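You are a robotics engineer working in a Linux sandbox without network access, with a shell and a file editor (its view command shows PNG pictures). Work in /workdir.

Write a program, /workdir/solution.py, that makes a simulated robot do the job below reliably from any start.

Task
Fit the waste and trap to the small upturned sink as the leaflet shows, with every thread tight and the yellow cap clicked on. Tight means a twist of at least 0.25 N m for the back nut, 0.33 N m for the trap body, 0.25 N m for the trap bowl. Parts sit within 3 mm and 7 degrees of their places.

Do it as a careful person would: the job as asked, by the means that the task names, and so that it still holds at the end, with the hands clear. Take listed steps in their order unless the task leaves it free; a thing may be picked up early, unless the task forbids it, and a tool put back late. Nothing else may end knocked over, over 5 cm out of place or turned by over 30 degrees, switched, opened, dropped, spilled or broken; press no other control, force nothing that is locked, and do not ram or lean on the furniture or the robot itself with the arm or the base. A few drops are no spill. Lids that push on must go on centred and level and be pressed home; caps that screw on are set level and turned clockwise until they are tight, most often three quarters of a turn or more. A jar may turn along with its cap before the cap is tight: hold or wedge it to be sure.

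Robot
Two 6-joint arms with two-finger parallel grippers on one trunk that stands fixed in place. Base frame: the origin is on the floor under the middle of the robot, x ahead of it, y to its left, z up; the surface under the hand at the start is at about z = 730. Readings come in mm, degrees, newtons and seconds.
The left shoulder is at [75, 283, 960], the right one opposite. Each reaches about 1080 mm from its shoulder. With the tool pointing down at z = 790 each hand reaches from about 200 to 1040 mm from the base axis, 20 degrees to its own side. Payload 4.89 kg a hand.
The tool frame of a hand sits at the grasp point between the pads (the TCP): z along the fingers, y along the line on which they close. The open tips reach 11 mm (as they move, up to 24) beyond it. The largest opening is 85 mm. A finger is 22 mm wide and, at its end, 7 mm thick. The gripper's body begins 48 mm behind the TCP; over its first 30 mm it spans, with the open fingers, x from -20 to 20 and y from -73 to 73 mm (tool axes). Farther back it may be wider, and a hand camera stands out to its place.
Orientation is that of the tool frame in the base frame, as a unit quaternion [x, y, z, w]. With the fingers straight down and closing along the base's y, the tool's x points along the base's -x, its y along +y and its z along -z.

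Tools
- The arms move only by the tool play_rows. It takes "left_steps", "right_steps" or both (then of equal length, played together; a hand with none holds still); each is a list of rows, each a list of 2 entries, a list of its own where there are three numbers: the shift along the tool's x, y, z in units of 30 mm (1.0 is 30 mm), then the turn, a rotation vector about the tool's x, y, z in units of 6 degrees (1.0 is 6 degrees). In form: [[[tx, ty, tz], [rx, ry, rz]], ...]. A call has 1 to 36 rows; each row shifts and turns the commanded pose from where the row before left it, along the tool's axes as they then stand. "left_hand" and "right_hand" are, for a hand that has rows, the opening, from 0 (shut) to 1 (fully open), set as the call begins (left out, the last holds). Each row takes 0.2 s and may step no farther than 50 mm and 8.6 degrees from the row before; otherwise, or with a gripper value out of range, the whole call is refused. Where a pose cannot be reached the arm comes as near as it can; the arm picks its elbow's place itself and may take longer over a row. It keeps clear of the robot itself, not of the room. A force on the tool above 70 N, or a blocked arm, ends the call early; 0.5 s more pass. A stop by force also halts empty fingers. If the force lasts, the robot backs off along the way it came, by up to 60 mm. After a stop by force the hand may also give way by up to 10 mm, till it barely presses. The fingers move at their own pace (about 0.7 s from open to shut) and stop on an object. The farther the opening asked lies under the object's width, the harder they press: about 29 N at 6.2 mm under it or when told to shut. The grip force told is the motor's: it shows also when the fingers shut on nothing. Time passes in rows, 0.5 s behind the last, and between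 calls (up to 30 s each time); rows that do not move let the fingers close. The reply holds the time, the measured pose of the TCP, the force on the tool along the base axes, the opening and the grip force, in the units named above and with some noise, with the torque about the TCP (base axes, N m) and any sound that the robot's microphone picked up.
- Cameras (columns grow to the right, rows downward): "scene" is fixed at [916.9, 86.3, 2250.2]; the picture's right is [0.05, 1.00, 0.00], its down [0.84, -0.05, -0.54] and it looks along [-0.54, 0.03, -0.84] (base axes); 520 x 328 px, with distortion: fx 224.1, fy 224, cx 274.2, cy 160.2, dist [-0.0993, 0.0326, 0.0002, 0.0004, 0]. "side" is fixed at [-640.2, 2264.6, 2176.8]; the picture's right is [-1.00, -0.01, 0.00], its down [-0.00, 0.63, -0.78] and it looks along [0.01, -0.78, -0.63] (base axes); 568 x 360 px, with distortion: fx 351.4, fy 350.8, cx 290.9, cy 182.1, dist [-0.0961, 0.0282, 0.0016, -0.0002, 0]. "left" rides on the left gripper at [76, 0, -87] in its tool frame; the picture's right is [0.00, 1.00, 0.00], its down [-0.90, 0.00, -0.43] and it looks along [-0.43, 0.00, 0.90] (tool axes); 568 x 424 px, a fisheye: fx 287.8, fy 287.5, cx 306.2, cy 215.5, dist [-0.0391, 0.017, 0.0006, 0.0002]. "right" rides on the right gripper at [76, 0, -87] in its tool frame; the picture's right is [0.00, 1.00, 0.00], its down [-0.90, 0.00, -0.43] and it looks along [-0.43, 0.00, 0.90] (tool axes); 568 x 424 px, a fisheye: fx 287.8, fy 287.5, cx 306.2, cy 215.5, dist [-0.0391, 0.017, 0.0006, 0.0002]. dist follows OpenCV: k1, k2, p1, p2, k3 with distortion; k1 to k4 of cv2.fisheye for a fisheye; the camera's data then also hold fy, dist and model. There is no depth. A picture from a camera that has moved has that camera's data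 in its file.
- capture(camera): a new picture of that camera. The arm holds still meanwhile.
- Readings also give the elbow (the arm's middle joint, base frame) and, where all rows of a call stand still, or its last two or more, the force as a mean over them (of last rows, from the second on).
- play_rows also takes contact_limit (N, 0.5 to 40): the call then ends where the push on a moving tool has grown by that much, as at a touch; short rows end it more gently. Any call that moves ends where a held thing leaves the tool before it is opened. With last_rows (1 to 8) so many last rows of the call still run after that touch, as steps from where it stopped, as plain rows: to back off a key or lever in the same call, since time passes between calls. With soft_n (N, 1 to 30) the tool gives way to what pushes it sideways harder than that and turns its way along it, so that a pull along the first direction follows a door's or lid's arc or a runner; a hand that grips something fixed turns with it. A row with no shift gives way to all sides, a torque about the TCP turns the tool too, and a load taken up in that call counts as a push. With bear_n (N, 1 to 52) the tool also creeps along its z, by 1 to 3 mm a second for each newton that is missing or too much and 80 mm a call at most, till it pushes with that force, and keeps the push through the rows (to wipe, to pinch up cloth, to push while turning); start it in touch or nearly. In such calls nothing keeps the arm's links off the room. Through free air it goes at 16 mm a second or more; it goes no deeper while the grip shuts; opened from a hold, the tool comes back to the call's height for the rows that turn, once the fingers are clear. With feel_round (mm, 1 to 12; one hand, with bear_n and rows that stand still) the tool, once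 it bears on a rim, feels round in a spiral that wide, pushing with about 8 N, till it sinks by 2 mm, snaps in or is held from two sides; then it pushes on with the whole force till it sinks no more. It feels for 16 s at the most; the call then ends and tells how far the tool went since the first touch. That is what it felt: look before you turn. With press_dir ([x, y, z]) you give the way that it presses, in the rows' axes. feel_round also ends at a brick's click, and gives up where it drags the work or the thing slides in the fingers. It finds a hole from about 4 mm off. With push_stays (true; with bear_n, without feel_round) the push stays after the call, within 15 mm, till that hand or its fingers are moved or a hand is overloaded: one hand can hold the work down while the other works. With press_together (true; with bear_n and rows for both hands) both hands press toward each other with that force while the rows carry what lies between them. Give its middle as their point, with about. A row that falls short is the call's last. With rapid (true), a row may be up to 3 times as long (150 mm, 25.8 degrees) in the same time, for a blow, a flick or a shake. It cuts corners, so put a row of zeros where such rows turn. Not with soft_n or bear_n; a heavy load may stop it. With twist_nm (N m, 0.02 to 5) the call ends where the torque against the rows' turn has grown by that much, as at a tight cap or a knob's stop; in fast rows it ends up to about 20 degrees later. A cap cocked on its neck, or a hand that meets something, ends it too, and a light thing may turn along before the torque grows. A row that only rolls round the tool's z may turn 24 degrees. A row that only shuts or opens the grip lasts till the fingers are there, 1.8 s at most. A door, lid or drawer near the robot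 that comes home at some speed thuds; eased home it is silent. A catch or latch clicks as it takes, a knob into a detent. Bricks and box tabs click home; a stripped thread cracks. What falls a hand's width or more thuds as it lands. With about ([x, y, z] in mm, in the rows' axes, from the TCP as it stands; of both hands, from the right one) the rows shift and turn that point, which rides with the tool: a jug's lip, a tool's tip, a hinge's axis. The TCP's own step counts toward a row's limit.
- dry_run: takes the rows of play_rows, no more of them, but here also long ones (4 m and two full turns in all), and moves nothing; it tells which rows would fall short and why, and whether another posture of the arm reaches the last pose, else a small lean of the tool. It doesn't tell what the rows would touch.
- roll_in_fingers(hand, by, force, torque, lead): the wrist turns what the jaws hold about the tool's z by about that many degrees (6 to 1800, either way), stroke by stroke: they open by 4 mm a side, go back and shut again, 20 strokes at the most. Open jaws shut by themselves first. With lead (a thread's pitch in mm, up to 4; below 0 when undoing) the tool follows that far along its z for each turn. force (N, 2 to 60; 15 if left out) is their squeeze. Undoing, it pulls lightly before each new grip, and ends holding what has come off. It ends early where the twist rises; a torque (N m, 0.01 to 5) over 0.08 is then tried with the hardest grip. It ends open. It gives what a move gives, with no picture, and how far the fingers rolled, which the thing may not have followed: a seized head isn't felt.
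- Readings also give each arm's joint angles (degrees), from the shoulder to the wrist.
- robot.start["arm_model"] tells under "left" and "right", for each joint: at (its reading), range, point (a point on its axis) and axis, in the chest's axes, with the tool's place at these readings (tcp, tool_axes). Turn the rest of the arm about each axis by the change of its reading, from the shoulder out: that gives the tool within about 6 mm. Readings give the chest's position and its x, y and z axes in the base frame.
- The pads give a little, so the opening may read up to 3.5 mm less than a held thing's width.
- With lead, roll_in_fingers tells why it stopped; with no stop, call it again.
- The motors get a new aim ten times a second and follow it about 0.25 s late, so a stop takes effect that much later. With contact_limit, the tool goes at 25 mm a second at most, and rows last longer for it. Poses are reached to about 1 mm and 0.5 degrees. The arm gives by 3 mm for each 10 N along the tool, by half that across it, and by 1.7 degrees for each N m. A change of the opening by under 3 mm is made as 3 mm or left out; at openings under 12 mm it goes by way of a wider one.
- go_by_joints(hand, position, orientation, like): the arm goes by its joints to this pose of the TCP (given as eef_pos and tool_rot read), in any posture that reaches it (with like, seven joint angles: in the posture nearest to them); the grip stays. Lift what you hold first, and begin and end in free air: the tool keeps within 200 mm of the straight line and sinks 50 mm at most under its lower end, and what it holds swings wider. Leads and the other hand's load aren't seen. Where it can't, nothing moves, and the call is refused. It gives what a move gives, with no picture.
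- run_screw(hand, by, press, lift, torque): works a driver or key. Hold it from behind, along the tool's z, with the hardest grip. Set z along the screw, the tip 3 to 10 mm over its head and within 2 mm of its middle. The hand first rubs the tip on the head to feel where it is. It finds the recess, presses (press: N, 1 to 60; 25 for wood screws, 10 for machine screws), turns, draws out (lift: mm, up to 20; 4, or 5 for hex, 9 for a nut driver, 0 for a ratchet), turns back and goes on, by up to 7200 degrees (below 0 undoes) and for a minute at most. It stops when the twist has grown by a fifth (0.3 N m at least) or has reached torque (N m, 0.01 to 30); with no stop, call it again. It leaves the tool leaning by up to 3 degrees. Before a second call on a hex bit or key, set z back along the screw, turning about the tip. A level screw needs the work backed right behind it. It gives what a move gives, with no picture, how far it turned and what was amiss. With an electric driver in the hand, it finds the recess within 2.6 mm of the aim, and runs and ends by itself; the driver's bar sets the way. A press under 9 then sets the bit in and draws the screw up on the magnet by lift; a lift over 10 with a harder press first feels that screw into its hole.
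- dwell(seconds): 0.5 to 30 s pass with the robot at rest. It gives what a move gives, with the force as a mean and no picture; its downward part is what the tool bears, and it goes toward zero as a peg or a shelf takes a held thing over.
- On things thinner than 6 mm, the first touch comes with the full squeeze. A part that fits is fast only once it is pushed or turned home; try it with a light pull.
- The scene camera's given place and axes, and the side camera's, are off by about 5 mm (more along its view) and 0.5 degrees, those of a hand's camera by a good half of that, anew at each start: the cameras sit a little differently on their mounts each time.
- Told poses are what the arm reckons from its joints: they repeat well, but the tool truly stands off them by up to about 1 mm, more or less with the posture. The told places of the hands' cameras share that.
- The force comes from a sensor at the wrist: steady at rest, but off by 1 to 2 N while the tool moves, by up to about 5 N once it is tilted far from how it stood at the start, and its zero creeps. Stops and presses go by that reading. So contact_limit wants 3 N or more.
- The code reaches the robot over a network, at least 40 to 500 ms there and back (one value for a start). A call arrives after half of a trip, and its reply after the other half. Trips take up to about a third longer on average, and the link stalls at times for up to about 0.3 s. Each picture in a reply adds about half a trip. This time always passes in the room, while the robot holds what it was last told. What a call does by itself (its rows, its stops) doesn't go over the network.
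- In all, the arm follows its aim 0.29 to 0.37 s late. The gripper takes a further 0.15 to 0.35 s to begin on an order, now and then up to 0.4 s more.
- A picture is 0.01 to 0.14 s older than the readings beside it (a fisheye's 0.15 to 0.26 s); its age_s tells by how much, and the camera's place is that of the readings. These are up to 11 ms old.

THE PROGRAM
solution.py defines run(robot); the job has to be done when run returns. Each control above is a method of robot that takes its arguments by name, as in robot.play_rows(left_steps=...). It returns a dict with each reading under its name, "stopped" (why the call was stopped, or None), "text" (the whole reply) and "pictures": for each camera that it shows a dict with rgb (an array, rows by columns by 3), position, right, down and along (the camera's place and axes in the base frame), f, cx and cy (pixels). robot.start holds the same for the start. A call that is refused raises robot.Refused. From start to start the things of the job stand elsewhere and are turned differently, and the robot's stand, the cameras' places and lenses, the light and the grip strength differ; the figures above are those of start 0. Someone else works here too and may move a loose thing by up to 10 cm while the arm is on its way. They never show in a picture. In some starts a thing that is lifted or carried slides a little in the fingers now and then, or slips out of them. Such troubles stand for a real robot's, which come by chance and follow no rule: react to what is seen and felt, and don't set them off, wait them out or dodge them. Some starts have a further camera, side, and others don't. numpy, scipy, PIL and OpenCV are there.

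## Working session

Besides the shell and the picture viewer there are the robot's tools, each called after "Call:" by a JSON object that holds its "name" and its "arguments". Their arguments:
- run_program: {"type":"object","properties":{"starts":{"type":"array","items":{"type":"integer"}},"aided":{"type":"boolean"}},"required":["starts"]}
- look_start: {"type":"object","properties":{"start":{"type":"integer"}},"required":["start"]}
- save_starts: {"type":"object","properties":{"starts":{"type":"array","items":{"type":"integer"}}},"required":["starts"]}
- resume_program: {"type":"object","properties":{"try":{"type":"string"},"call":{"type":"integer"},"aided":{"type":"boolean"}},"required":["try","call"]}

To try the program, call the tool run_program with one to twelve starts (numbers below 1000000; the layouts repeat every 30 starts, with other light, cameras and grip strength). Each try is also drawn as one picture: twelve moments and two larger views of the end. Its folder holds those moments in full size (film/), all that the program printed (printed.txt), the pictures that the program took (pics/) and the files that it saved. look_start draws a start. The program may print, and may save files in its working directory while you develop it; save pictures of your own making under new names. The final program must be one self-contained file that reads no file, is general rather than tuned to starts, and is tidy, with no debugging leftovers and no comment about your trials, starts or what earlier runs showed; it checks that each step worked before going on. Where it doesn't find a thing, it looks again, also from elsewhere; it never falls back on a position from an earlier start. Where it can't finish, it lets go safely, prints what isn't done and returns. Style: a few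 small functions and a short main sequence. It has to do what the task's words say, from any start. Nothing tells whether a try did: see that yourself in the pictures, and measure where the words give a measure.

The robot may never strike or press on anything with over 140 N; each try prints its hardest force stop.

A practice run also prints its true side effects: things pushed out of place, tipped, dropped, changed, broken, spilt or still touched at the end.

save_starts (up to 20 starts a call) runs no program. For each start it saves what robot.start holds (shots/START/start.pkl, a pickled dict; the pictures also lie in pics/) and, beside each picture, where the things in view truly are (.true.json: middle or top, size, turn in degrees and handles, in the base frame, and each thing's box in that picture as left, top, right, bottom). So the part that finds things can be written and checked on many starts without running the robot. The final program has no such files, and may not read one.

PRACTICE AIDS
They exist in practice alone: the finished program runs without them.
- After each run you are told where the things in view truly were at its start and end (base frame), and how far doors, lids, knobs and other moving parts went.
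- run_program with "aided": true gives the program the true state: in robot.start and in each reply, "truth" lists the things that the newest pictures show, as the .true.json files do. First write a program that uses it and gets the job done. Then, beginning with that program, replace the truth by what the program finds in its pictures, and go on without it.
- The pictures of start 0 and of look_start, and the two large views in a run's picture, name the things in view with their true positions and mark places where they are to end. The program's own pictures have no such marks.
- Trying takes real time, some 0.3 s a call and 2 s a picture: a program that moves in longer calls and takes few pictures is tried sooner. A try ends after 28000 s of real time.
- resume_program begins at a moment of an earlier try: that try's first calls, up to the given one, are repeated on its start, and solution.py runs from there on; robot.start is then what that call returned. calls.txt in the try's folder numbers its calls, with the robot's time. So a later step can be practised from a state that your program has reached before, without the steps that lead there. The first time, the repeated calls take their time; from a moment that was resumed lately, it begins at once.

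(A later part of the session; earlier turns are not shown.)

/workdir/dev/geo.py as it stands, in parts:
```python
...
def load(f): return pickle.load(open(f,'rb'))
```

```bash
cd /workdir && cat src/e_*.py src/f_*.py
```

```text
# ---------------------------------------------------------------- the bench

TABLE, BOARD, STAND, BASIN = -152, -142, -133, -65  # heights from the top of the sink's tail
AHEAD = np.array([500, 0, 730.0 - TABLE])
SPOUT = -90  # the way in which the overflow spout and the trap's outlet point
SINK = Shape(pipe(BASIN - 0.5, 0, 19.4, 15.5), spacing=2, filling=[
    pipe(BOARD, -140, 125), pipe(BOARD, -110, 112), pipe(-110, -80, 105), pipe(-80, -70, 98), pipe(-70, BASIN - 0.5, 88, 15.5)])
STANDS = Shape(pipe(BOARD, -128, 19, x=100, y=-270), *(
    pipe(BOARD, top, radius, x=x, y=y) for x, y, boss in ((-100, 185, 19), (-100, 270, 19), (100, -185, 22.5))
    for top, radius in ((STAND, 26), (STAND + 4, boss))))


class Bench:
    """The arms and what stands before them, as far as it is known. Places are reckoned from the top of the sink's tail."""

    def __init__(self, robot):
        self.arms = [Arm(robot, "left"), Arm(robot, "right")]
        self.parts = kit()
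        self.collar, self.body, self.trap_seal, self.cap = (self.parts[k] for k in (1, 5, 7, 9))
        self.sink = Part("sink", SINK, (-1.15, 0.28, -1.25), pose=shift(AHEAD))
        self.stands = Part("stands", STANDS, pose=shift(AHEAD))

    @property
    def origin(self):
        return self.stands.pose[:3, 3]

    def level(self, points):
        """The height of the table, the board or the basin under points."""
        offsets = abs(points - self.origin)
        on_basin = norm((points - self.sink.pose[:3, 3])[..., :2], axis=-1) < 88
        return self.origin[2] + np.select([on_basin, (offsets[..., 0] < 150) & (offsets[..., 1] < 320)], [BASIN, BOARD], TABLE)

    def others(self, part, point=None, within=np.inf):
        """The sink and the other parts whose poses are known."""
        known = [other for other in self.parts if other is not part and other.pose is not None]
        return [self.sink] + [other for other in known if point is None or norm(other.pose[:3, 3] - point) < within]

    def room_gap(self, points):
        """How near points come to the wall and to the leaflet's sloping stand."""
        x, y, z = (points - self.origin).T
        leaflet = np.max([0.89 * (183 - x) + 0.454 * (z - TABLE), abs(y) - 310, z - 113], axis=0)
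        return min(leaflet.min(), y.min() + 625)

    def gap(self, points, skip=None):
        """How near points come to anything. Heights are known best, so a gap over the table counts threefold."""
        x, y, z = (points - self.origin).T
        board = np.max([abs(x) - 150, abs(y) - 320, 3 * (z - BOARD)], axis=0)
        gap = min(3 * (z.min() - TABLE), board.min(), self.room_gap(points))
        for thing in self.others(skip) + [self.stands]:
            inside = moved(inv(thing.pose), points)
            inside = inside[np.all((inside > thing.shape.box[0] - gap) & (inside < thing.shape.box[1] + gap), axis=1)]
            gap = thing.shape.distance(inside).min(initial=gap)
        return gap

    def arm_gap(self, tool):
        """How near the working arm's links come to the room with the tool at a pose; none is left out of reach."""
        joints = self.arm.solve(tool)
        if joints is None:
            return -np.inf
        points = self.arm.chain(joints)[1][3:]
        return self.room_gap(np.vstack([points, (points[1:] + points[:-1]) / 2])) - 65

    def seat(self, part):
        """The pose that a part has when it is fitted: the body in line with the collar, the cap on the body's spigot."""
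        guide = {self.body: self.collar, self.cap: self.body}.get(part)
        yaw = heading(guide.pose) if guide and guide.pose is not None else SPOUT
        return self.sink.pose @ turn(Z, yaw) @ shift([-57 * (part is self.cap), 0, part.seat])

    def misfit(self, part):
        """How far a part is off its seat: sideways, upward, in tilt and in its turn."""
        off = inv(self.seat(part)) @ part.pose
        return norm(off[:2, 3]), off[2, 3], tilt_of(off), 0 if part.round else heading(off)

    def carries(self, part):
        """Whether the part sits on the work, home or not."""
        if part.pose is None:
            return False
        aside, above, tilt, _ = self.misfit(part)
        return aside < 8 and -6 < above < part.entry + 50 and tilt < 30


# ---------------------------------------------------------------- moving about

def routes(arm, goal, winding):
    """Paths to a pose at which the wrist has this winding: ever higher, straight or by way of an upright hand."""
    now = arm.winding(arm.joints)
    for height in min(arm.aim[2, 3], goal[2, 3]) + np.arange(0, 480, 20):
        first, last = (raised(pose, max(height - pose[2, 3], 0)) for pose in (arm.aim, goal))
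        yield first, line(first, last, roll_near=now - winding), last
        middle = (first + last)[:3, 3] / 2
        middle = hand_down(0.7 * middle + 0.3 * np.array([500, 283 * arm.outward, middle[2]]), 0)
        yield first, line(first, middle, roll_near=now - 168) + line(middle, last, roll_near=168 - winding), last


def go(bench, goal, opening=None):
    """Take the working hand to a pose, over whatever is in its way and within its reach."""
    arm = bench.arm
    joints = arm.solve(goal, 0)
    if joints is None:
        raise Trouble("a pose is out of the %s arm's reach" % arm.side)
    points = np.vstack([hand_points(round(width)) for width in (arm.width, opening or arm.width)])
    held = arm.load and inv(arm.pose) @ arm.load.pose
    if arm.load:
        points = np.vstack([points, moved(held, arm.load.shape.skin)])
    clear = []
    for first, across, last in routes(arm, goal, arm.winding(joints)):
        if len(clear) < 8 and all(bench.gap(moved(pose, points), arm.load) > 12 for pose in [first] + across):
            clear.append((sum(arm.solve(pose, 0) is None for pose in across), line(arm.aim, first) + across + line(last, goal)))
            if clear[-1][0] == 0:
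                break
    if not clear:
        raise Trouble("there is no way for the %s arm" % arm.side)
    arm.reach(min(clear, key=lambda entry: entry[0])[1], opening)
    if arm.load:
        arm.load.pose = arm.pose @ held


def park(bench, arm):
    goal = hand_down(bench.origin + (-100, 330 * arm.outward, 240), 0)
    bench.arm = arm
    if norm((arm.pose - goal)[:3, 3]) > 20:
        go(bench, goal)


def employ(bench, arm):
    """Give the work to one arm, and send the other out of its way."""
    if arm is not bench.arm:
        park(bench, bench.arm)
        bench.arm = arm


def arms_for(bench, point):
    """The arms, first the one on the side of a point; over the sink, first the one at work."""
    aside = (point - bench.sink.pose[:3, 3])[:2]
    return sorted(bench.arms, key=lambda arm: -arm.outward * aside[1] if norm(aside) > 90 else arm is not bench.arm)


def views_round(bench, point, offset=(-60, 0, 95), yaws=(-110, 0, 110), lean=0):
    """Pictures of a point from several sides. It lies at the offset from the TCP, or as near it as room and reach allow."""
    views = []
    for yaw in sorted(yaws, reverse=heading(bench.arm.pose @ DOWN) > 0):
        pose = shift(point) @ turn(Z, yaw) @ turn(Y, -lean) @ DOWN
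        goals = (raised(pose, rise) @ shift(-X * ahead - offset) for rise in range(0, 160, 15) for ahead in (0, 45, -45, 90))
        goal = next((goal for goal in goals if bench.gap(moved(goal, hand_points(85))) > 15 and bench.arm_gap(goal) > 5), None)
        if goal is not None:
            go(bench, goal, 85)
            views.append(bench.arm.look())
    return views


# ---------------------------------------------------------------- looking for things

SURE, DOUBTFUL = 0.55, 0.36  # grades that need no second look, and that are just believed at close range
STATIONS = ((0, 275), (0, -275), (130, 0), (-130, 0), (0, 450), (0, -400))


def spot_sink(bench, point):
    """The rough pose of the sink: a brass tail amid a white basin, seen from high over a point."""
    go(bench, hand_down(point + (-30, 0, 320), 0), 85)
    view = bench.arm.look()
    places = (lattice(point - 280, point + 280, 4) + Z * point[2]).reshape(-1, 1, 3)
    ring = np.array([turn(Z, yaw)[:3, 0] for yaw in range(0, 360, 30)])
    tail = sample(view.likeness(bench.sink), view.project(places + np.r_[18 * ring - 3 * Z, 18 * ring - 40 * Z]))
    basin = sample(view.likeness(bench.stands), view.project(places + np.r_[60 * ring, 80 * ring] + BASIN * Z))
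    return shift(places[np.argmax(tail.mean(1) * basin.mean(1) ** 2), 0])


def measure_sink(bench, rough):
    """The pose of the sink as the working arm sees it, or None. This also shows how the arm's camera sits."""
    top = rough[:3, 3]
    views = views_round(bench, top, (25, 0, 75), (-120, -40, 40, 120))
    views += views_round(bench, top, (25, 0, 75), (-130, -60, 60, 130), lean=30)
    views += views_round(bench, top, (0, 0, 160), (-90, 30))
    shifts = np.array(list(product(range(-24, 25, 3), range(-24, 25, 3), range(-6, 7, 3))), float)
    mount, pose = calibrate(SINK, best_shift(bench.sink, rough, shifts, views, ())[1], views)
    if len(views) < 5 or grade(bench.sink, pose, views) < DOUBTFUL:
        return None
    bench.arm.mount = mount
    return pose


def take_stock(bench):
    """Find the sink, let both arms agree on its place, and note where the parts lie."""
    left, right = bench.arms
    park(bench, right)
    bench.arm = left
    for step in ((0, 0, 0), (60, 120, 0), (60, -120, 0)):
        bench.sink.pose = bench.stands.pose = spot_sink(bench, AHEAD + step)
        pose = measure_sink(bench, bench.sink.pose)
        if pose is not None:
            break
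    else:
        raise Trouble("the sink was not found")
    bench.sink.pose = bench.stands.pose = pose
    plainest_last = lambda part: (not norm(part.colour[1:]) > 0.2, -part.shape.outer[0], -part.shape.radius)
    survey(bench, STATIONS[0], sorted(bench.parts[:5], key=plainest_last))
    employ(bench, right)
    seen = measure_sink(bench, pose)
    if seen is None:
        raise Trouble("the right arm did not see the sink")
    right.bias = (seen - pose)[:3, 3]
    right.aim = right.pose = shift(-right.bias) @ right.pose
    survey(bench, STATIONS[1], sorted(bench.parts[5:], key=plainest_last))


def survey(bench, station, parts):
    """Look over a stretch of the table for parts; what is not plain is looked at more closely."""
    centre = bench.origin + (*station, BOARD)
    employ(bench, arms_for(bench, centre)[0])
    views = views_round(bench, centre, (-10, 0, 260), (-90, 0, 90))
    places = lattice(bench.origin + (-185, station[1] - 280, 0), bench.origin + (210, station[1] + 280, 0))
    places[..., 2] = bench.level(places)
    for part in parts if views else ():
        others = bench.others(part)
        found = search(part, views, likely_spots(part, views, places, others, 8), bench.level, others)
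        for _ in range(3):
            if not found or found[0][0] < 0.15:
                break
            score, part.pose = found[0]
            if score > SURE or examine(bench, part):
                break
            found = [entry for entry in found if norm((entry[1] - found[0][1])[:3, 3]) > 30]


def examine(bench, part):
    """Look closely where a part is thought to be. Its pose is then exact, or None."""
    centre = part.pose[:3, 3]
    employ(bench, arms_for(bench, centre)[0])
    views, starts = views_round(bench, centre), [part.pose]
    if not views:
        part.pose = None
        return False
    if bench.carries(part):
        follow_work(bench, part, views)
        starts += [raised(bench.seat(part), rise) for rise in range(0, 20 + max(0, round(-part.seat)), 15)]
    others = bench.others(part, centre, 200)
    found = ranked(entry for start in starts for entry in settle(part, start, views, bench.level, others, (9, 20)))
    if not (bench.carries(part) and found and found[0][0] > DOUBTFUL):
        found = ranked(found + search(part, views, [np.r_[centre[:2], bench.level(centre)]], bench.level, others))
    score, pose = polish(part, found[0][1], views, others) if found else (0, None)
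    part.pose = at_rest(bench, part, pose, views, others) if score > DOUBTFUL else None
    for other in bench.others(part, centre, 150)[1:]:
        if not bench.carries(other):
            beside = bench.others(other, centre, 200)
            score, pose = ranked(settle(other, other.pose, views, bench.level, beside, ()) + [(0, None)])[0]
            other.pose = pose if score > DOUBTFUL else other.pose
    if bench.carries(part):
        follow_work(bench, part, views)
    return part.pose is not None


def follow_work(bench, newest, views):
    """The sink is light and slides a little: put it, with what it carries, where the pictures show it."""
    work = [bench.sink] + [part for part in bench.parts if bench.carries(part)]
    guide = bench.body if bench.body.turned and bench.body in work else bench.sink
    for thing in (guide, bench.collar):
        if thing in work:
            beside = [other for other in work if other is not thing]
            near = best_shift(thing, thing.pose, lattice([-12] * 2, [12] * 2, 2).reshape(-1, 3), views, beside)[1]
            fits = [fit(thing.shape, start, views, (2, 2, 0.001, 0.001, 0.001, 4), (6, 4, 3, 2, 2), beside)
                    for start in [thing.pose, near][:1 + (thing is guide)]]
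            pose = max(fits, key=lambda pose: grade(thing, pose, views, beside))
            step = shift((pose - bench.sink.pose)[:3, 3] * (1, 1, 0) * (thing is guide))
            for other in work:
                other.pose = other.pose if other is newest else step @ other.pose
            thing.pose = bench.sink.pose if thing is bench.sink else pose


def at_rest(bench, part, pose, views, others):
    """The pose right side up where that is all one, and quite flat where the part looks to stand flat on something."""
    if part.reversible and tilt_of(pose) > 90:
        pose = pose @ turn(X, 180)
    centre, options = pose[:3, 3], [(0.75 * grade(part, pose, views, others), pose)]
    flat = aligning(pose[:3, 2], Z * np.sign(pose[2, 2]), centre) @ pose
    on_stand = norm((STANDS.base + bench.origin - centre)[:, :2], axis=1).min() < 12
    level = bench.origin[2] + STAND + 4 * (not part.rubber) if on_stand else bench.level(centre)
    gap = (pose - bench.seat(part))[2, 3] if bench.carries(part) else moved(flat, part.shape.skin)[:, 2].min() - level
    if angle_between(pose[:3, 2], flat[:3, 2]) < 8 and abs(gap) < (2.5 if bench.carries(part) else 4.5):
        resting = fit(part.shape, raised(flat, -gap), views, (3, 3, 0.001, 0.001, 0.001, 5), (3, 2, 2), others)
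        options.append((grade(part, resting, views, others), resting))
    return ranked(options)[0][1]


def locate(bench, part):
    """Find a part: where it was last, or else anywhere on the table."""
    if part.pose is not None and examine(bench, part):
        return
    for station in STATIONS if bench.arm.outward > 0 else np.multiply(STATIONS, (1, -1)):
        survey(bench, station, [part])
        if part.pose is not None and examine(bench, part):
            return
    raise Trouble("the %s was not found" % part.name)
```

```bash
cd /workdir && cat src/g_*.py
```

```text
# ---------------------------------------------------------------- choosing a grip

@dataclass
class Grip:
    tool: np.ndarray  # the TCP in the frame of the part
    width: float
    opening: float
    spin: float = 0  # the side of the part from which a slanted hand comes
    end: int = 0  # 180 where it comes from the part's lower end


def straight_grips(bench, part):
    """Grips along the axis from above, with their costs."""
    width = part.across(part.tips)
    for spin, short, spare in product(range(0, 360, 15), (0, 1.5, 3), (15, 8)):
        askew = 0 if part.round else abs(math.sin(math.radians(spin)))
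        if askew < 0.6:
            tool = hand_down(Z * (part.tips + short + fingertip(width)), spin)
            yield 4 * askew + short / 2, Grip(tool, width, width + spare)


def slanted_grips(bench, part):
    """Grips on an end of the part with the hand at a slant to its axis, so that it can be tipped over; with costs."""
    heights = part.shape.skin[:, 2]
    ends = (0, 180) if part.reversible or tilt_of(part.pose) > 115 else (0,)
    for end, depth, pitch, spin, roll, spare in product(ends, (22, 13, 7), (45, 35, 55), range(0, 360, 15), (0, 180), (13, 8)):
        top = -heights.min() if end else heights.max()
        width, sine, cosine = part.across(-top if end else top), math.sin(math.radians(pitch)), math.cos(math.radians(pitch))
        tips = [-np.clip(width / 2 - 1.5 - 11 * cosine, 0, 11 * sine), 0, top - min(depth, np.ptp(heights) - 1.5) + 11 * sine]
        tool = turn(X, end) @ turn(Z, spin) @ shift(tips) @ turn(Y, pitch) @ hand_down(Z * fingertip(width), roll)
        yield (22 - depth) / 5 + abs(pitch - 45) / 10, Grip(tool, width, width + spare, spin, end)


def ring_grips(bench, part):
    """Upright grips across the level diameter of a limp ring, as deep as the surface under it allows; with costs."""
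    (x, y, z), width = part.pose[:3, 3], part.across(0)
    floor = bench.level(part.pose[:3, 3])
    for yaw, tips, spare in product(range(0, 360, 15), np.arange(floor + 1.2, max(z - 1, floor + 2), 3), (15, 8)):
        tool = hand_down((x, y, tips + fingertip(width)), yaw)
        yield 30 * abs(tool[:3, 1] @ part.pose[:3, 2]) + 1.5 * (tips - floor), Grip(inv(part.pose) @ tool, width, width + spare)


def way_out(tool):
    """The steepest way in which the open fingers slide off what they hold."""
    return unit(Z - tool[2, 1] * tool[:3, 1])


def room_for(bench, part, pose, grip):
    """The least gap round the hand, on its way in, at a part that has this pose."""
    tool = pose @ grip.tool
    gap = bench.gap(moved(tool, hand_points(round(grip.width))), part)
    for back in (0, 15, 35) if gap > 0 else ():
        hand = moved(tool, hand_points(round(grip.opening))) + way_out(tool) * back
        gap = min(gap, bench.gap(hand, part), part.shape.distance(moved(inv(pose), hand)).min() + 1)
    return min(gap, *(bench.arm_gap(shift(way_out(tool) * back) @ tool) for back in (0, 50))) if gap > 0 else gap


def roomiest(options, room, plenty, count=1):
    """The best of (cost, option) pairs by the room that they leave, up to plenty, less their cost."""
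    rated = []
    for cost, option in sorted(options, key=lambda pair: pair[0]):
        if sum(score >= plenty - cost for score, _ in rated) >= count:
            break
        gap = room(option)
        if gap > 0.5:
            rated.append((min(gap, plenty) - cost, option))
    return [option for _, option in ranked(rated)[:count]]


def best_grips(bench, part, grips, count):
    """The grips that can be taken where the part lies, with an upright hand preferred."""
    def room(grip):
        shut = part.shape.distance(moved(grip.tool, hand_points(math.ceil(grip.width)))).min()
        return room_for(bench, part, part.pose, grip) if shut > -1.5 else shut

    options = []
    for cost, grip in grips:
        tool = part.pose @ grip.tool
        if tool[2, 2] < -0.45 and abs(tool[2, 1]) < 0.6:
            options.append((cost + 5 * abs(tool[2, 1]) + 3 * tool[2, 2] + 0.3 * tool[0, 0], grip))
    return roomiest(options, room, 7, count)


def winding_cost(arm, tool):
    """Less for a pose from which the wrist can turn farther clockwise."""
    joints = arm.solve(tool)
    return 0 if joints is None else -arm.winding(joints) / 30


def seat_goals(bench, part, grip):
    """The poses in which the part may be set on the work, with their costs."""
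    entry = raised(bench.seat(part), part.entry)
    for yaw in range(0, 360, 15) if part.round else [part.lead]:
        goal = entry @ turn(Z, yaw)
        tool = goal @ grip.tool
        yield winding_cost(bench.arm, tool) if part.torque else 0.3 * tool[0, 0], goal


def table_goals(bench, part, grip):
    """Poses at free and level spots: upright, or on its side where the part is held by its lower end; with costs."""
    corners = [bench.origin + (x, y * bench.arm.outward, 0) for x, y in ((-130, 140), (130, 380))]
    spots = lattice(np.min(corners, 0), np.max(corners, 0), 20).reshape(-1, 3)
    spots[:, 2] = bench.level(spots)
    rim = (part.shape.outer[0] + 8) * np.r_[np.eye(3)[:2], -np.eye(3)[:2]]
    free = ranked((min(bench.gap(spot[None] + 25 * Z, part), 70) - norm(spot - part.pose[:3, 3]) / 15, spot)
                  for spot in spots if np.all(bench.level(spot + rim) == spot[2]))
    rest = turn(Y, 90 if grip.end and not part.reversible else 0) @ turn(Z, -grip.spin) @ turn(X, -grip.end)
    rest = raised(rest, -moved(rest, part.shape.skin)[:, 2].min())
    for (score, spot), yaw in product(free[:12:2], range(0, 360, 30)):
        goal = shift(spot) @ turn(Z, yaw) @ rest
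        if rest[2, 3] < 37 and bench.gap(moved(raised(goal, 6), part.shape.skin), part) > 12:
            yield -score / 5 + 2 * abs(rotation_vector(goal @ inv(part.pose))[2]) / 180, goal


def plan(bench, part, grips, goals):
    """A grip and a goal that both leave room for the hand, or None."""
    for grip in best_grips(bench, part, grips(bench, part), 6):
        for goal in roomiest(goals(bench, part, grip), lambda goal: room_for(bench, part, raised(goal, 4), grip), 7):
            return grip, goal
    return None
```

```bash
cd /workdir && cat src/h_*.py; cat dev/wrap.py mk.sh lg.sh
```

```text
# ---------------------------------------------------------------- handling

def take_hold(bench, part, grip, check=True):
    """Close the fingers on a part, after a last look that it is still there."""
    arm, tool = bench.arm, part.pose @ grip.tool
    above = shift(way_out(tool) * 40) @ tool
    go(bench, above, grip.opening)
    if check and grade(part, part.pose, [arm.look()], bench.others(part, tool[:3, 3], 200)) < 0.12:
        raise Trouble("the %s is no longer there" % part.name)
    arm.reach(line(arm.aim, above))
    if arm.touch(tool, 6):
        raise Trouble("the fingers met something at the %s" % part.name)
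    if part is bench.trap_seal:
        gather(bench, part, grip)
    arm.stay(part.shut)
    if not part.shut + 1 < arm.width < grip.width + 3:
        raise Trouble("the fingers missed the %s" % part.name)


def gather(bench, part, grip):
    """Make ready to squeeze a limp ring flat, which alone makes it hold.

    It is eased off its stand, on which it would bind; lying flat, it is swept together by the fingertips.
    """
    arm, floor = bench.arm, bench.level(part.pose[:3, 3])
    if part.pose[2, 3] > floor + 5:
        arm.stay(grip.width - 2.5)
        arm.follow([raised(arm.aim, max(floor, bench.origin[2] + BOARD) + 16 + fingertip(grip.width) - arm.pose[2, 3])])
        arm.stay(part.shut)
    else:
        for width in np.linspace(grip.width + 2, part.shut, 5):
            arm.stay(width, rows=3, bear_n=2.5)
    part.pose = shift(arm.pose[:3, 3] - Z * (fingertip(arm.width) - 2.5))
    grip.tool = inv(part.pose) @ arm.pose


def let_go(bench, opening):
    arm = bench.arm
    arm.load = None
    arm.stay(opening)
    arm.reach(line(arm.aim, shift(way_out(arm.aim) * 40) @ arm.aim, 20))


def pick_up(bench, part, grip):
    arm = bench.arm
    take_hold(bench, part, grip)
    arm.load, part.turned, part.fast = part, 0, False
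    arm.reach(line(arm.aim, shift(way_out(arm.aim) * 25) @ arm.aim, 10))
    part.pose = arm.pose @ inv(grip.tool)


def in_hand(bench, part):
    """The TCP in the frame of the held part, as a picture shows it: the part may have slid."""
    arm = bench.arm
    if not part.soft:
        views = [arm.look()]
        others = bench.others(part, part.pose[:3, 3], 0)
        part.pose = fit(part.shape, part.pose, views, (1.5, 0.1, 1.5, 0.2, 3, 2), (6, 4, 3, 2, 2), others, arm.pose)
    return inv(part.pose) @ arm.pose


def hover(bench, part, goal, rise):
    """Bring the held part so high over a pose; the result is the TCP in the part's frame."""
    arm = bench.arm
    go(bench, raised(goal, rise) @ inv(part.pose) @ arm.pose)
    held = in_hand(bench, part)
    arm.reach(line(arm.aim, raised(goal, rise) @ held))
    return held


def set_down(bench, part, grip, goal):
    pick_up(bench, part, grip)
    held = hover(bench, part, goal, 15)
    bench.arm.touch(raised(goal, -2.5) @ held)
    part.pose = bench.arm.pose @ inv(held)
    let_go(bench, grip.opening)


def find_mouth(arm, tool, lever):
    """Ease a held ring onto a post that it meets with the TCP at a pose, and tell how far it had to be moved over.

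    Where it bears on the post's rim, the torque tells on which side. The rim lies by the lever under the TCP.
    """
    over = np.zeros(3)
    for _ in range(6):
        arm.reach(line(arm.aim, shift(over + 2 * Z) @ tool, 5))
        free = arm.force[2]
        for depth in (1, 2.3, 3.6):
            if arm.force[2] - free < 3.5:
                arm.reach([shift(over - depth * Z) @ tool])
        if arm.force[2] - free < 1.3:
            break
        bearing = arm.wrench()
        arm.reach([shift(over + 3 * Z) @ tool])
        force, torque = bearing - arm.wrench()
        over = over + 0.8 * unit(cross(Z, torque + cross(Z * lever / 1000, force)))
    return over


def insert(bench, part, grip, goal):
    """Set a part on the work; start its thread, or click it on."""
    arm, centre = bench.arm, goal[:3, 3]
    work = np.vstack([moved(other.pose, other.shape.skin) for other in bench.others(part, centre, 130)])
    mouth = work[norm((work - centre)[:, :2], axis=1) < part.shape.outer[0] + 4, 2].max()
    rise = max(mouth - moved(goal, part.shape.skin)[:, 2].min(), 0)
    pick_up(bench, part, grip)
    held = hover(bench, part, goal, rise + 14)
    tool = goal @ held
    if part.shape.inner[0] > 20 and not part.soft:
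        tool = shift(find_mouth(arm, raised(tool, rise), tool[2, 3] + rise - mouth)) @ tool
    arm.touch(raised(tool, -2.5))
    if (arm.pose - tool)[2, 3] > 3.5 and not part.rubber:
        arm.stay(rows=2, bear_n=8, feel_round=4)
    if part.torque:
        arm.stay(rows=2, bear_n=8)
        part.turned = min(arm.winding(arm.joints), 120)
        arm.twist(part.turned, bear_n=8, twist_nm=0.3)
    if part is bench.cap:
        arm.heard = ""
        arm.stay(rows=4, bear_n=20)
        part.fast = "snap" in arm.heard
    if not part.rubber:
        arm.stay(rows=2, bear_n=1)
    part.pose = bench.seat(part) if part.rubber else arm.pose @ inv(held)
    let_go(bench, grip.opening)


def bring(bench, part):
    """Take a part to its seat, or first set it down so that it can be taken there."""
    ways = [(straight_grips, seat_goals, insert), (slanted_grips, table_goals, set_down)]
    if part is bench.trap_seal:
        ways = [(ring_grips, seat_goals, insert)]
    for arm in arms_for(bench, part.pose[:3, 3]):
        employ(bench, arm)
        for grips, goals, move in ways:
            chosen = plan(bench, part, grips, goals)
            if chosen:
                return move(bench, part, *chosen)
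    raise Trouble("there is no room to take the %s" % part.name)


def stroke(arm, part, zero):
    """Turn the held part as far as the wrist goes: briskly, then in small steps near the end of its three turns."""
    brisk = min(arm.winding(arm.joints) - 2, 1040 - part.turned)
    if brisk > 0:
        part.turned = 1040 if arm.twist(brisk, bear_n=8, twist_nm=0.3) else part.turned + brisk
    strained = 0
    while part.turned >= 1040 and not part.fast and arm.winding(arm.joints) > 5:
        resisted = arm.torque[2] - zero > 0.12
        arm.twist(1.5 if strained else 2.5 if resisted else 5, bear_n=24 + 2 * strained if resisted else 8)
        strained += arm.torque[2] - zero > 0.3
        part.fast = arm.torque[2] - zero > part.torque or strained > 8


def screw(bench, part):
    """Run a started thread down, stroke by stroke, and tighten it."""
    arm, centre = bench.arm, bench.seat(part)[:2, 3]
    for _ in range(10):
        part.pose = shift([*centre, part.pose[2, 3]]) @ turn(Z, heading(part.pose))
        grips = [(cost + winding_cost(arm, part.pose @ grip.tool), grip) for cost, grip in straight_grips(bench, part) if cost < 0.1]
        grip = next(iter(best_grips(bench, part, grips, 1)), None)
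        if grip is None:
            raise Trouble("there is no room to turn the %s" % part.name)
        zero = arm.torque[2]
        take_hold(bench, part, grip, check=False)
        held = inv(arm.pose) @ part.pose
        stroke(arm, part, zero)
        arm.stay(rows=2, bear_n=1)
        part.pose = arm.pose @ held
        let_go(bench, grip.opening)
        centre = part.pose[:2, 3]
        if part.fast:
            return


def centre_ring(bench, part):
    """Push the low side of a cocked ring in against the neck, so that its high side can slip off the neck's rim."""
    arm, lean = bench.arm, part.pose[:3, 2]
    yaw = wrapped(2 * math.degrees(math.atan2(lean[1], lean[0])) + 180) / 2
    tool = hand_down(bench.seat(part)[:3, 3] + Z * (fingertip(56) - 1), yaw)
    go(bench, raised(tool, 40), 76)
    arm.touch(tool)
    for width in (66, 61, 56.5, 70):
        arm.stay(width)
    arm.reach(line(arm.aim, raised(tool, 40)))


def press(bench, part):
    """Push a part home with the fingertips, one of them on its high side."""
    arm, seat = bench.arm, bench.seat(part)
    top = part.shape.skin[:, 2].max() + fingertip(part.press)
    grips = (Grip(hand_down(Z * top, spin), part.press, part.press) for spin in range(0, 360, 15))
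    options = [(-20 * abs((seat @ grip.tool)[:3, 1] @ part.pose[:3, 2]) + (seat @ grip.tool)[0, 0], grip) for grip in grips]
    arm.heard = ""
    for grip in roomiest(options, lambda grip: bench.gap(moved(raised(seat, 4) @ grip.tool, hand_points(part.press)), part), 1):
        tool = seat @ grip.tool
        go(bench, raised(tool, (part.pose - seat)[2, 3] + 20), part.press)
        arm.touch(raised(tool, -2))
        arm.stay(rows=3, bear_n=6 if part.press else 20)
        arm.reach(line(arm.aim, raised(arm.aim, 15), 8))
    part.pose, part.fast = seat, "snap" in arm.heard


def is_home(bench, part):
    aside, above, tilt, askew = bench.misfit(part)
    return aside < 2.5 and abs(above) < 2.5 and tilt < 6 and abs(askew) < 6 and (part.fast or bool(part.press))


def recover(bench):
    """Open the working hand and lift it clear."""
    arm = bench.arm
    if arm.load:
        arm.load.pose = np.array(arm.load.pose)
        arm.load.pose[:3, 3] = np.r_[arm.pose[:2, 3], bench.level(arm.pose[:3, 3]) + 10]
    let_go(bench, arm.width + 12)


def install(bench, part):
    """Work on a part until the pictures show it home."""
    trouble = "the %s would not go home" % part.name
    for _ in range(12):
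        try:
            locate(bench, part)
            if is_home(bench, part):
                return
            if not bench.carries(part) or abs(bench.misfit(part)[3]) > 5 and not part.torque:
                bring(bench, part)
            elif part.torque and part.fast:
                break
            elif part.torque:
                screw(bench, part)
            elif part is bench.trap_seal and bench.misfit(part)[0] > 2:
                centre_ring(bench, part)
            else:
                press(bench, part)
        except Trouble as error:
            trouble = str(error)
            recover(bench)
    raise Trouble(trouble)


def run(robot):
    bench = Bench(robot)
    waiting = list(bench.parts)
    try:
        take_stock(bench)
        while waiting:
            install(bench, waiting[0])
            waiting.pop(0)
    except Trouble as error:
        print("Not fitted: %s (%s)." % (", ".join(part.name for part in waiting), error))
    park(bench, bench.arm)


# ======== development logging (not part of the final program)
import time as _time, pickle as _pickle, traceback as _tb
_LOG = open('log.txt', 'w'); _T0 = _time.time(); _S = dict(truth={}, t=0, n=0, views=[], calls=0)
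_NAME = {'lower washer': 'rubber washer', 'upper washer': 'rubber washer', 'yellow cap': 'blanking cap', 'sink': 'small upturned sink'}
_OFF = {'overflow collar': 15.5, 'trap body': -2.7}
def _log(*a): print('[%d %.0f]' % (_S['calls'], _time.time() - _T0), *a, file=_LOG, flush=True)
def _f(v, d=1): return '(' + ','.join('%.*f' % (d, x) for x in np.ravel(v)) + ')'
def _note(reply):
    if isinstance(reply, dict):
        got = {}
        for t in reply.get('truth') or []: got.setdefault(t['name'], []).append(t)
        _S['truth'].update(got)
def _cmp(part, pose=None):
    pose = part.pose if pose is None else pose
    if pose is None: return 'NONE'
    name = _NAME.get(part.name, part.name); c = moved(pose, X * _OFF.get(name, 0))
    s = '%s t%.0f' % (_f(pose[:3, 3] - _S['bench'].origin), tilt_of(pose)) + ('' if part.round else ' y%.0f' % heading(pose))
    T = _S['truth'].get(name)
    if T:
        t = min(T, key=lambda t: norm(c - t['centre'])); e = c - t['centre']
        s += ' err%s tt%d' % (_f(e), t['tilt']) + ('' if part.round else ' ty%.0f' % t['yaw'])
    return s
class _Robot:
    def __init__(s, r): s.r = r; s.start = r.start; s.Refused = r.Refused; _note(r.start)
    def play_rows(s, **k):
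        rep = s.r.play_rows(**k); _S['calls'] += 1; _note(rep); _S['last'] = rep
        side = 'left' if 'left_steps' in k else 'right'
        opt = {a: b for a, b in k.items() if not a.endswith('_steps') and not a.endswith('_hand')}
        heard = [l for l in rep['text'].splitlines() if 'heard' in l]
        if _VERB > 2 and len(k[side + '_steps']) < 3 or _VERB and opt or heard or 'feel_round' in k or (rep['stopped'] and 'asked' not in rep['stopped']):
            _log('      ', opt, len(k[side + '_steps']), _f(np.array(rep[side + '_eef_pos']) - _S['bench'].origin - _S['bench'].arm.bias), 'F', _f(rep[side + '_ft_force']), 'Tz', rep[side + '_ft_torque'][2], 'w', rep[side + '_grip_width'], 'q7', rep[side + '_joint angles'][6], (rep['stopped'] or '')[:200 if 'feel_round' in k else 40], heard or '')
        return rep
    def capture(s, **k):
        rep = s.r.capture(**k); _S['calls'] += 1; _note(rep); return rep
def _hook(name, before=None, after=None):
    f = globals()[name]
    def g(*a, **k):
        if before: before(*a, **k)
        try: r = f(*a, **k)
        except Trouble as e:
            if not getattr(e, 'seen', 0): e.seen = 1; _log('!! TROUBLE in', name, e)
            raise
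        if after: after(r, *a, **k)
        return r
    globals()[name] = g
_look = Arm.look
def _look2(arm):
    v = _look(arm); _S['n'] += 1; v.n = _S['n']
    b = _S['bench']
    _S['views'].append(dict(n=v.n, call=_S['calls'], lens={k: x for k, x in v.lens.items() if k != 'rgb'}, jpg=cv2.imencode('.png', v.lens['rgb'])[1], pose=arm.pose, w=arm.width, mount=arm.mount, side=arm.side,
        sink=b.sink.pose, parts={p.name: p.pose for p in b.parts}, truth=dict(_S['truth'])))
    return v
Arm.look = _look2
_init = Bench.__init__
def _init2(b, r): _S['bench'] = b; _init(b, r)
Bench.__init__ = _init2
_hook('polish', after=lambda r, *a: _S.update(score=r[0]))
_hook('search', after=lambda r, part, views, spots, *a: len(spots) > 1 and _log('  survey', part.name, 'v%d' % views[0].n, '%.2f %s' % (r[0][0], _cmp(part, r[0][1])) if r else 'none'))
_hook('examine', before=lambda *a: _S.update(score=0), after=lambda r, b, p: _log('examine', p.name, 'v%d' % _S['n'], '%.2f' % _S['score'], _cmp(p), 'mis' + _f(b.misfit(p)) if r and b.carries(p) else ''))
_hook('calibrate', after=lambda r, sh, pose, views: _log('cal', len(views), 'start', _f((pose - r[1])[:3, 3]), _f(r[1][:3, 3]), 'mount', _f(r[0][:3, 3]), 'grade %.2f' % grade(_S['bench'].sink, r[1], views), [t['centre'] for t in _S['truth'].get('small upturned sink', [])]))
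def _plan(r, b, p, grips, goals):
    if r is None: _log('  plan', goals.__name__, 'none'); return
    g, goal = r; t = p.pose @ g.tool; u = goal @ g.tool
    _log('  plan', goals.__name__, 'open %.0f room %.1f tilt %.0f yaw %.0f -> %s tilt %.0f yaw %.0f room %.1f' % (g.opening, room_for(b, p, p.pose, g), 180 - tilt_of(t), heading(t @ DOWN), _f(goal[:3, 3] - b.origin, 0), 180 - tilt_of(u), heading(u @ DOWN), room_for(b, p, raised(goal, 4), g)))
_hook('plan', after=_plan)
_hook('take_hold', after=lambda r, b, p, g, **k: _VERB and _log('  hold w', b.arm.width, _f(g.tool[:3, 3]), _f(g.tool[:3, 2], 2)))
_hook('pick_up', after=lambda r, b, p, g: _log('  picked w', b.arm.width, _cmp(p)))
_hook('in_hand', before=lambda b, p: _S.update(was=p.pose), after=lambda r, b, p: _log('  in hand v%d w' % _S['n'], b.arm.width, 'slid', _f(b.arm.pose[:3, :3].T @ (p.pose - _S['was'])[:3, 3]), _f(b.arm.pose[:3, :3].T @ rotation_vector(p.pose @ inv(_S['was']))), _cmp(p)))
_hook('find_mouth', after=lambda r, arm, *a: _log('  mouth', _f(r[:2])))
def _lg(b, o):
    a = b.arm
    if a.load: _log('  letting go', _cmp(a.load), 'w', a.width)
_hook('let_go', before=_lg)
_hook('centre_ring', after=lambda r, b, p: _log('  centred'))
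_hook('gather', after=lambda r, b, p, g: _log('  gathered', b.arm.width, _cmp(p)))
_reach = Arm.reach
_wr = Arm.wrench
def _wr2(a):
    r = _wr(a); _S['wr'] = _S.get('wr', []) + [r]
    if len(_S['wr']) % 2 == 0: d = _S['wr'][-2] - r; _log('    bears', _f(d[0]), _f(d[1], 2))
    return r
Arm.wrench = _wr2
def _reach2(a, poses, opening=None):
    q = a.joints
    try: _reach(a, poses, opening)
    except Trouble as e:
        if 'short' in str(e): _log('  SHORT', a.side, 'from q', _f(q, 0), 'at q', _f(a.joints, 0), _f(a.pose[:3, 3], 0), 'goal', _f(poses[-1][:3, 3], 0), 'rot', _f(rotation_vector(inv(a.pose) @ poses[-1]), 0), 'qgoal', a.solve(poses[-1]), len(poses), _S['last']['text'].splitlines()[0][:300], _S['last']['text'].splitlines()[-1][:300])
        raise
    if _VERB > 1 and len(poses) == 1: _log('        F', _f(a.force), 'T', _f(a.torque, 2), 'e', _f((a.pose - poses[-1])[:3, 3]))
Arm.reach = _reach2
_tw = Arm.twist
def _tw2(a, angle, **k):
    r = _tw(a, angle, **k); _S['tq'] = _S.get('tq', []) + [(angle, float(a.torque[2]))]; return r
Arm.twist = _tw2
_hook('insert', before=lambda *a: _S.update(tq=[]))
_hook('screw', after=lambda r, b, p: _log('  screwed', p.fast, 'total %.0f' % sum(a for a, t in _S['tq']), [t for a, t in _S['tq'][-7:]], 'Tz %.2f' % _S.get('peak', 0), _cmp(p)), before=lambda *a: _S.update(peak=0))
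_hook('follow_work', before=lambda b, *a: _S.update(sk=b.sink.pose), after=lambda r, b, *a: _log('  work moved', _f((b.sink.pose - _S['sk'])[:2, 3]), 'err', _f((b.sink.pose[:3, 3] - _S['truth']['small upturned sink'][0]['centre'])[:2]) + ' sinkyaw %.0f' % _S['truth']['small upturned sink'][0]['yaw'] if _S['truth'] else '', 'collar %.1f' % heading(b.collar.pose) + (' true %.0f' % _S['truth']['overflow collar'][0]['yaw'] if _S['truth'] else '') if b.carries(b.collar) else ''))
_hook('press', after=lambda r, b, p: _log('  pressed', p.fast, _cmp(p)))
_read = Arm.read
def _read2(arm, reply): _read(arm, reply); _S['peak'] = max(_S.get('peak', 0), arm.torque[2])
Arm.read = _read2
for _n in ('bring', 'locate', 'go', 'insert', 'take_stock'): _hook(_n)
_hook('install', after=lambda r, b, p: _log('== DONE', p.name))
_STATES = {}
def _snap(b, part):
    _STATES[_S['calls']] = _pickle.dumps(dict(model=_S['start'], sink=b.sink.pose, stands=b.stands.pose, arm=b.arms.index(b.arm), k=b.parts.index(part),
        arms=[(a.mount, a.bias) for a in b.arms], parts=[(p.pose, p.turned, p.fast) for p in b.parts], calls=_S['calls']))
_hook('locate', before=_snap)
_run = run
def _resume(robot):
    global take_stock, install
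    st = _pickle.loads(_RESUME); still = [[[0, 0, 0], [0, 0, 0]]]
    r = _Robot(robot); _S['calls'] = st['calls'] + 1
    r.start = dict(robot.play_rows(left_steps=still, right_steps=still), **st['model']); _S['start'] = st['model']; _note(r.start)
    def take_stock(b):
        b.sink.pose, b.stands.pose, b.arm = st['sink'], st['stands'], b.arms[st['arm']]
        for a, (m, bias) in zip(b.arms, st['arms']): a.mount, a.bias = m, bias; a.read(r.start); a.aim = a.pose
        for p, v in zip(b.parts, st['parts']): p.pose, p.turned, p.fast = v
    inst = install
    def install(b, p):
        if st['k'] <= b.parts.index(p) <= st['k'] + _STEPS - 1: inst(b, p)
    _run(r)
def run(robot):
    try:
        if _RESUME: _resume(robot)
        else:
            _S['start'] = {k: robot.start[k] for k in ('arm_model', 'chest position')}
            _run(_Robot(robot))
    except Exception: _log(_tb.format_exc())
    _log('END robot time', _S.get('last', {}).get('time_s'))
    _pickle.dump(_S['views'], open('views.pkl', 'wb')); _pickle.dump(_STATES, open('states.pkl', 'wb'))
#!/bin/bash
# mk.sh [verbosity] [run call steps]: build the development version
cd /workdir; cat src/*.py dev/wrap.py > solution.py; echo "_VERB = ${1:-0}" >> solution.py
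python3 - "$2" "$3" "${4:-10}" >> solution.py <<'P'
import sys,pickle
r,c,n=sys.argv[1:]
if not r: print('_RESUME = None')
else:
    S=pickle.load(open(f'runs/{r}/states.pkl','rb'))
    if int(c) not in S: print('states at',{k:pickle.loads(v)['k'] for k,v in S.items()},file=sys.stderr)
    print('_RESUME =',repr(S[int(c)])); print('_STEPS =',n)
P
python3 -c "import ast;ast.parse(open('solution.py').read())"
#!/bin/bash
# lg.sh start [pattern]: the newest log of a start
d=$(ls -d /workdir/runs/*_start$1 | tail -1); sed "s/'//g; s/^\[\([0-9]*\) [0-9]*\]/\1/; s/-0\.0\([,)]\)/0\1/g; s/\([(,]\)0\.0\([,)]\)/\10\2/g; s/ q7 [-0-9.]*//; s/stopped in row [0-9]* ([a-z]* hand)//; s/  */ /g" $d/log.txt | grep -E "${2:-.}" | cut -c1-${3:-170}
```

```bash
cd /workdir && ls runs/043_start1 runs/043_start1/film | head -40; ls shots | head -50 | tr '\n' ' '; cat dev/lib.py; ./lg.sh 1 | tail -30
```

```text
runs/043_start1:
calls.txt
film
film.png
log.txt
pics
printed.txt
solution.py
states.pkl
views.pkl

runs/043_start1/film:
00_0s.png
01_26s.png
02_58s.png
03_99s.png
04_133s.png
05_209s.png
06_267s.png
07_346s.png
08_431s.png
09_540s.png
10_672s.png
11_820s.png
0 1 10 11 12 13 14 15 16 17 18 19 2 20 21 22 23 24 25 26 27 28 29 3 4 5 6 7 8 9 import sys, pickle, glob, time
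sys.path.insert(0,'/workdir/dev')
_src=''.join(open(f).read() for f in sorted(glob.glob('/workdir/src/*.py')))
open('/tmp/all.py','w').write(_src)
exec(compile(_src,'/tmp/all.py','exec'))
from geo import grid, save, bright, load
np.set_printoptions(precision=2,suppress=True,linewidth=200)
STARTS=[0,2,31,33,34,35,37,38,39,43,44,54,56,57]
def mk(v,mount=np.eye(4)): return View(v['pic'],v['pose'],v['w'],mount)
def tr(d,name): return [t for t in d['truth'] if t['name']==name][0]
def crop(view,centre,items,half=45,size=300,raw=False):
    c=view.project(np.array(centre,float)); h=half*view.lens['f']/norm(centre-view.eye); k=size/(2*h)
    M=np.array([[k,0,size/2-k*c[0]],[0,k,size/2-k*c[1]]])
    im=np.clip(view.lens['rgb']/np.percentile(view.lens['rgb'],99)*255,0,255)*(0.6+0.4*view.free[...,None])
    im=cv2.warpAffine(im.astype(np.uint8),M,(size,size),flags=cv2.INTER_CUBIC)
    for shape,pose in items:
        for p in view.outline(shape,pose)[1]@M[:,:2].T+M[:,2]:
            cv2.circle(im,(int(p[0]*16),int(p[1]*16)),16,(255,0,255),-1,cv2.LINE_AA,4)
    return im
class _FakeRobot:
    def __init__(s): s.start=load(glob.glob('/workdir/shots/*/start.pkl')[0]); s.Refused=Exception
def replay(run, ns):
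    """bench and views from a run's views.pkl"""
    V={v['n']:v for v in load(f'/workdir/runs/{run}/views.pkl')}; v=V[ns[-1]]
    b=Bench(_FakeRobot()); b.sink.pose=v['sink']; b.stands.pose=V[min(max(V),30)]['sink']
    for p in b.parts: p.pose=v['parts'][p.name]
    b.arm=b.arms[v['side']=='right']
    views=[View(dict(V[n]['lens'],rgb=cv2.imdecode(V[n]['jpg'],-1)),V[n]['pose'],V[n]['w'],V[n]['mount']) for n in ns]
    return b,views,v['truth']
def strip(rows,name):
    cv2.imwrite(name,np.vstack([np.hstack(r) for r in rows])[...,::-1])
273 examine trap body v3 0.61 (-144.2,-300.3,-112.7) t90 y-71 err(1.0,-0.4,1.2) tt90 ty-90 
273 plan seat_goals none
273 plan table_goals open 58 room 7.5 tilt 45 yaw 2 -> (-110,-260,-109) tilt 45 yaw -0 room 7.5
277 {contact_limit: 6} 9 (-194.1,-298.8,-96.7) F (3.8,-1.8,-1.1) Tz 0.14 w 58.3 
278 hold w 44.6 (1.9,7.2,49.7) (-0.18,-0.68,-0.71)
279 {} 4 (-194.2,-296.7,-73.1) F (3.1,-1.4,-1.6) Tz 0.08 w 41.0 : the held 
279 !! TROUBLE in pick_up : the held thing left the tool; the commanded pose is now the measured one
279 letting go (-194.2,-296.7,-142.0) t90 y-71 err(-53.0,4.2,-28.2) tt90 ty-90 w 41.0
287 examine trap body v7 0.25 NONE 
293 survey trap body v8 0.63 (-140.7,-300.8,-111.7) t90 y-70 err(0.4,0,2.1) tt90 ty-90
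299 examine trap body v13 0.61 (-141.0,-301.1,-112.3) t91 y-70 err(0.2,-0.2,1.5) tt90 ty-90 
299 plan seat_goals none
299 plan table_goals open 58 room 7.5 tilt 46 yaw 2 -> (-110,-260,-109) tilt 45 yaw -0 room 7.5
303 {contact_limit: 6} 9 (-191.1,-299.3,-97.8) F (3.8,-1.4,-1.3) Tz 0.09 w 58.3 
304 hold w 44.6 (1.9,7.2,49.7) (-0.18,-0.68,-0.71)
305 {} 4 (-191.5,-297.0,-73.4) F (3.9,-1.4,-2.0) Tz 0.09 w 38.5 : the held 
305 !! TROUBLE in pick_up : the held thing left the tool; the commanded pose is now the measured one
305 letting go (-191.5,-297.0,-142.0) t91 y-70 err(-51.3,4.9,-28.2) tt90 ty-87 w 38.5
313 examine trap body v17 0.23 NONE 
319 survey trap body v18 0.61 (-139.2,-301.4,-112.2) t91 y-67 err(0.9,0.5,1.6) tt90 ty-87
325 examine trap body v23 0.61 (-139.5,-301.8,-112.7) t90 y-68 err(0.6,0.1,1.1) tt90 ty-87 
325 plan seat_goals none
325 plan table_goals open 58 room 7.5 tilt 46 yaw 4 -> (-110,-260,-109) tilt 45 yaw -0 room 7.5
329 {contact_limit: 6} 9 (-189.7,-301.2,-85.3) F (3.5,-2.2,-1.4) Tz 0.22 w 58.3 
330 !! TROUBLE in take_hold the fingers missed the trap body
332 SHORT right from q (8,47,0,158,250,98,0) at q (9,32,0,159,237,98,1) (430,-263,836) goal (431,-264,816) rot (-0,0,0) qgoal [ 8.12388746 39.68174291 0. 158.55396312 243
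 97.66001044 0.47826199] 2 time_s: 817.6 chest axes: [[1.0, -0.0001, -0.0001], [0.0001, 1.0, 0.0], [0.0001, 0.0, 1.0]]
332 !! TROUBLE in let_go the right arm fell short
333 END robot time 820.4
```

```bash
cd /workdir && ls dev; cat dev/ed.py; for s in 9 3 7 26; do echo "--- $s"; ./lg.sh $s 'TROUBLE|END' 140 | tail -4; done; python3 -c "
import json;d=json.load(open('shots/9/pics/000_scene.true.json')) if 0 else None" ; ls shots/9 shots/9/pics 2>/dev/null | head -20
```

```text
base.py
collect.py
e1.py
e10.py
e11.py
e12.py
e13.py
e14.py
e15.py
e16.py
e17.py
e2.py
e3.py
e4.py
e5.py
e6.py
e7.py
e8.py
e9.py
ed.py
geo.py
lib.py
mkstate.py
sheet.py
show.py
t_cal.py
t_cal2.py
t_dbg.py
t_dims.py
t_dims2.py
t_false.py
t_heat.py
t_parts.py
t_search.py
t_spot.py
t_v2.py
t_view.py
t_w.py
wrap.py
x1.py
x2.py
x3.py
def sub(f, a, b):
    s = open(f).read(); assert s.count(a) == 1, (f, a, s.count(a)); open(f, 'w').write(s.replace(a, b))
def cut(f, a, b, new):
    s = open(f).read(); i = s.index(a); j = s.index(b, i) if b else len(s); open(f, 'w').write(s[:i] + new + s[j:])
A, B, C, D, E, F, G, H = ('/workdir/src/%s.py' % n for n in 'a_pose b_shape c_view d_arm e_bench f_find g_hold h_work'.split())
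W = '/workdir/dev/wrap.py'
--- 9
499 !! TROUBLE in bring there is no room to take the dip tube
509 !! TROUBLE in bring there is no room to take the dip tube
511 !! TROUBLE in install there is no room to take the dip tube
512 END robot time 1164.7
--- 3
654 !! TROUBLE in locate the upper washer was not found
707 !! TROUBLE in locate the upper washer was not found
709 !! TROUBLE in install the upper washer was not found
710 END robot time 1671.2
--- 7
528 !! TROUBLE in bring there is no room to take the trap seal
538 !! TROUBLE in bring there is no room to take the trap seal
540 !! TROUBLE in install there is no room to take the trap seal
541 END robot time 1210.4
--- 26
574 !! TROUBLE in locate the upper washer was not found
621 !! TROUBLE in locate the upper washer was not found
623 !! TROUBLE in install the upper washer was not found
624 END robot time 1532.3
shots/9:
pics
start.pkl

shots/9/pics:
000_left.json
000_left.png
000_left.true.json
000_right.json
000_right.png
000_right.true.json
000_scene.json
000_scene.png
000_scene.true.json
000_side.json
000_side.png
000_side.true.json
```

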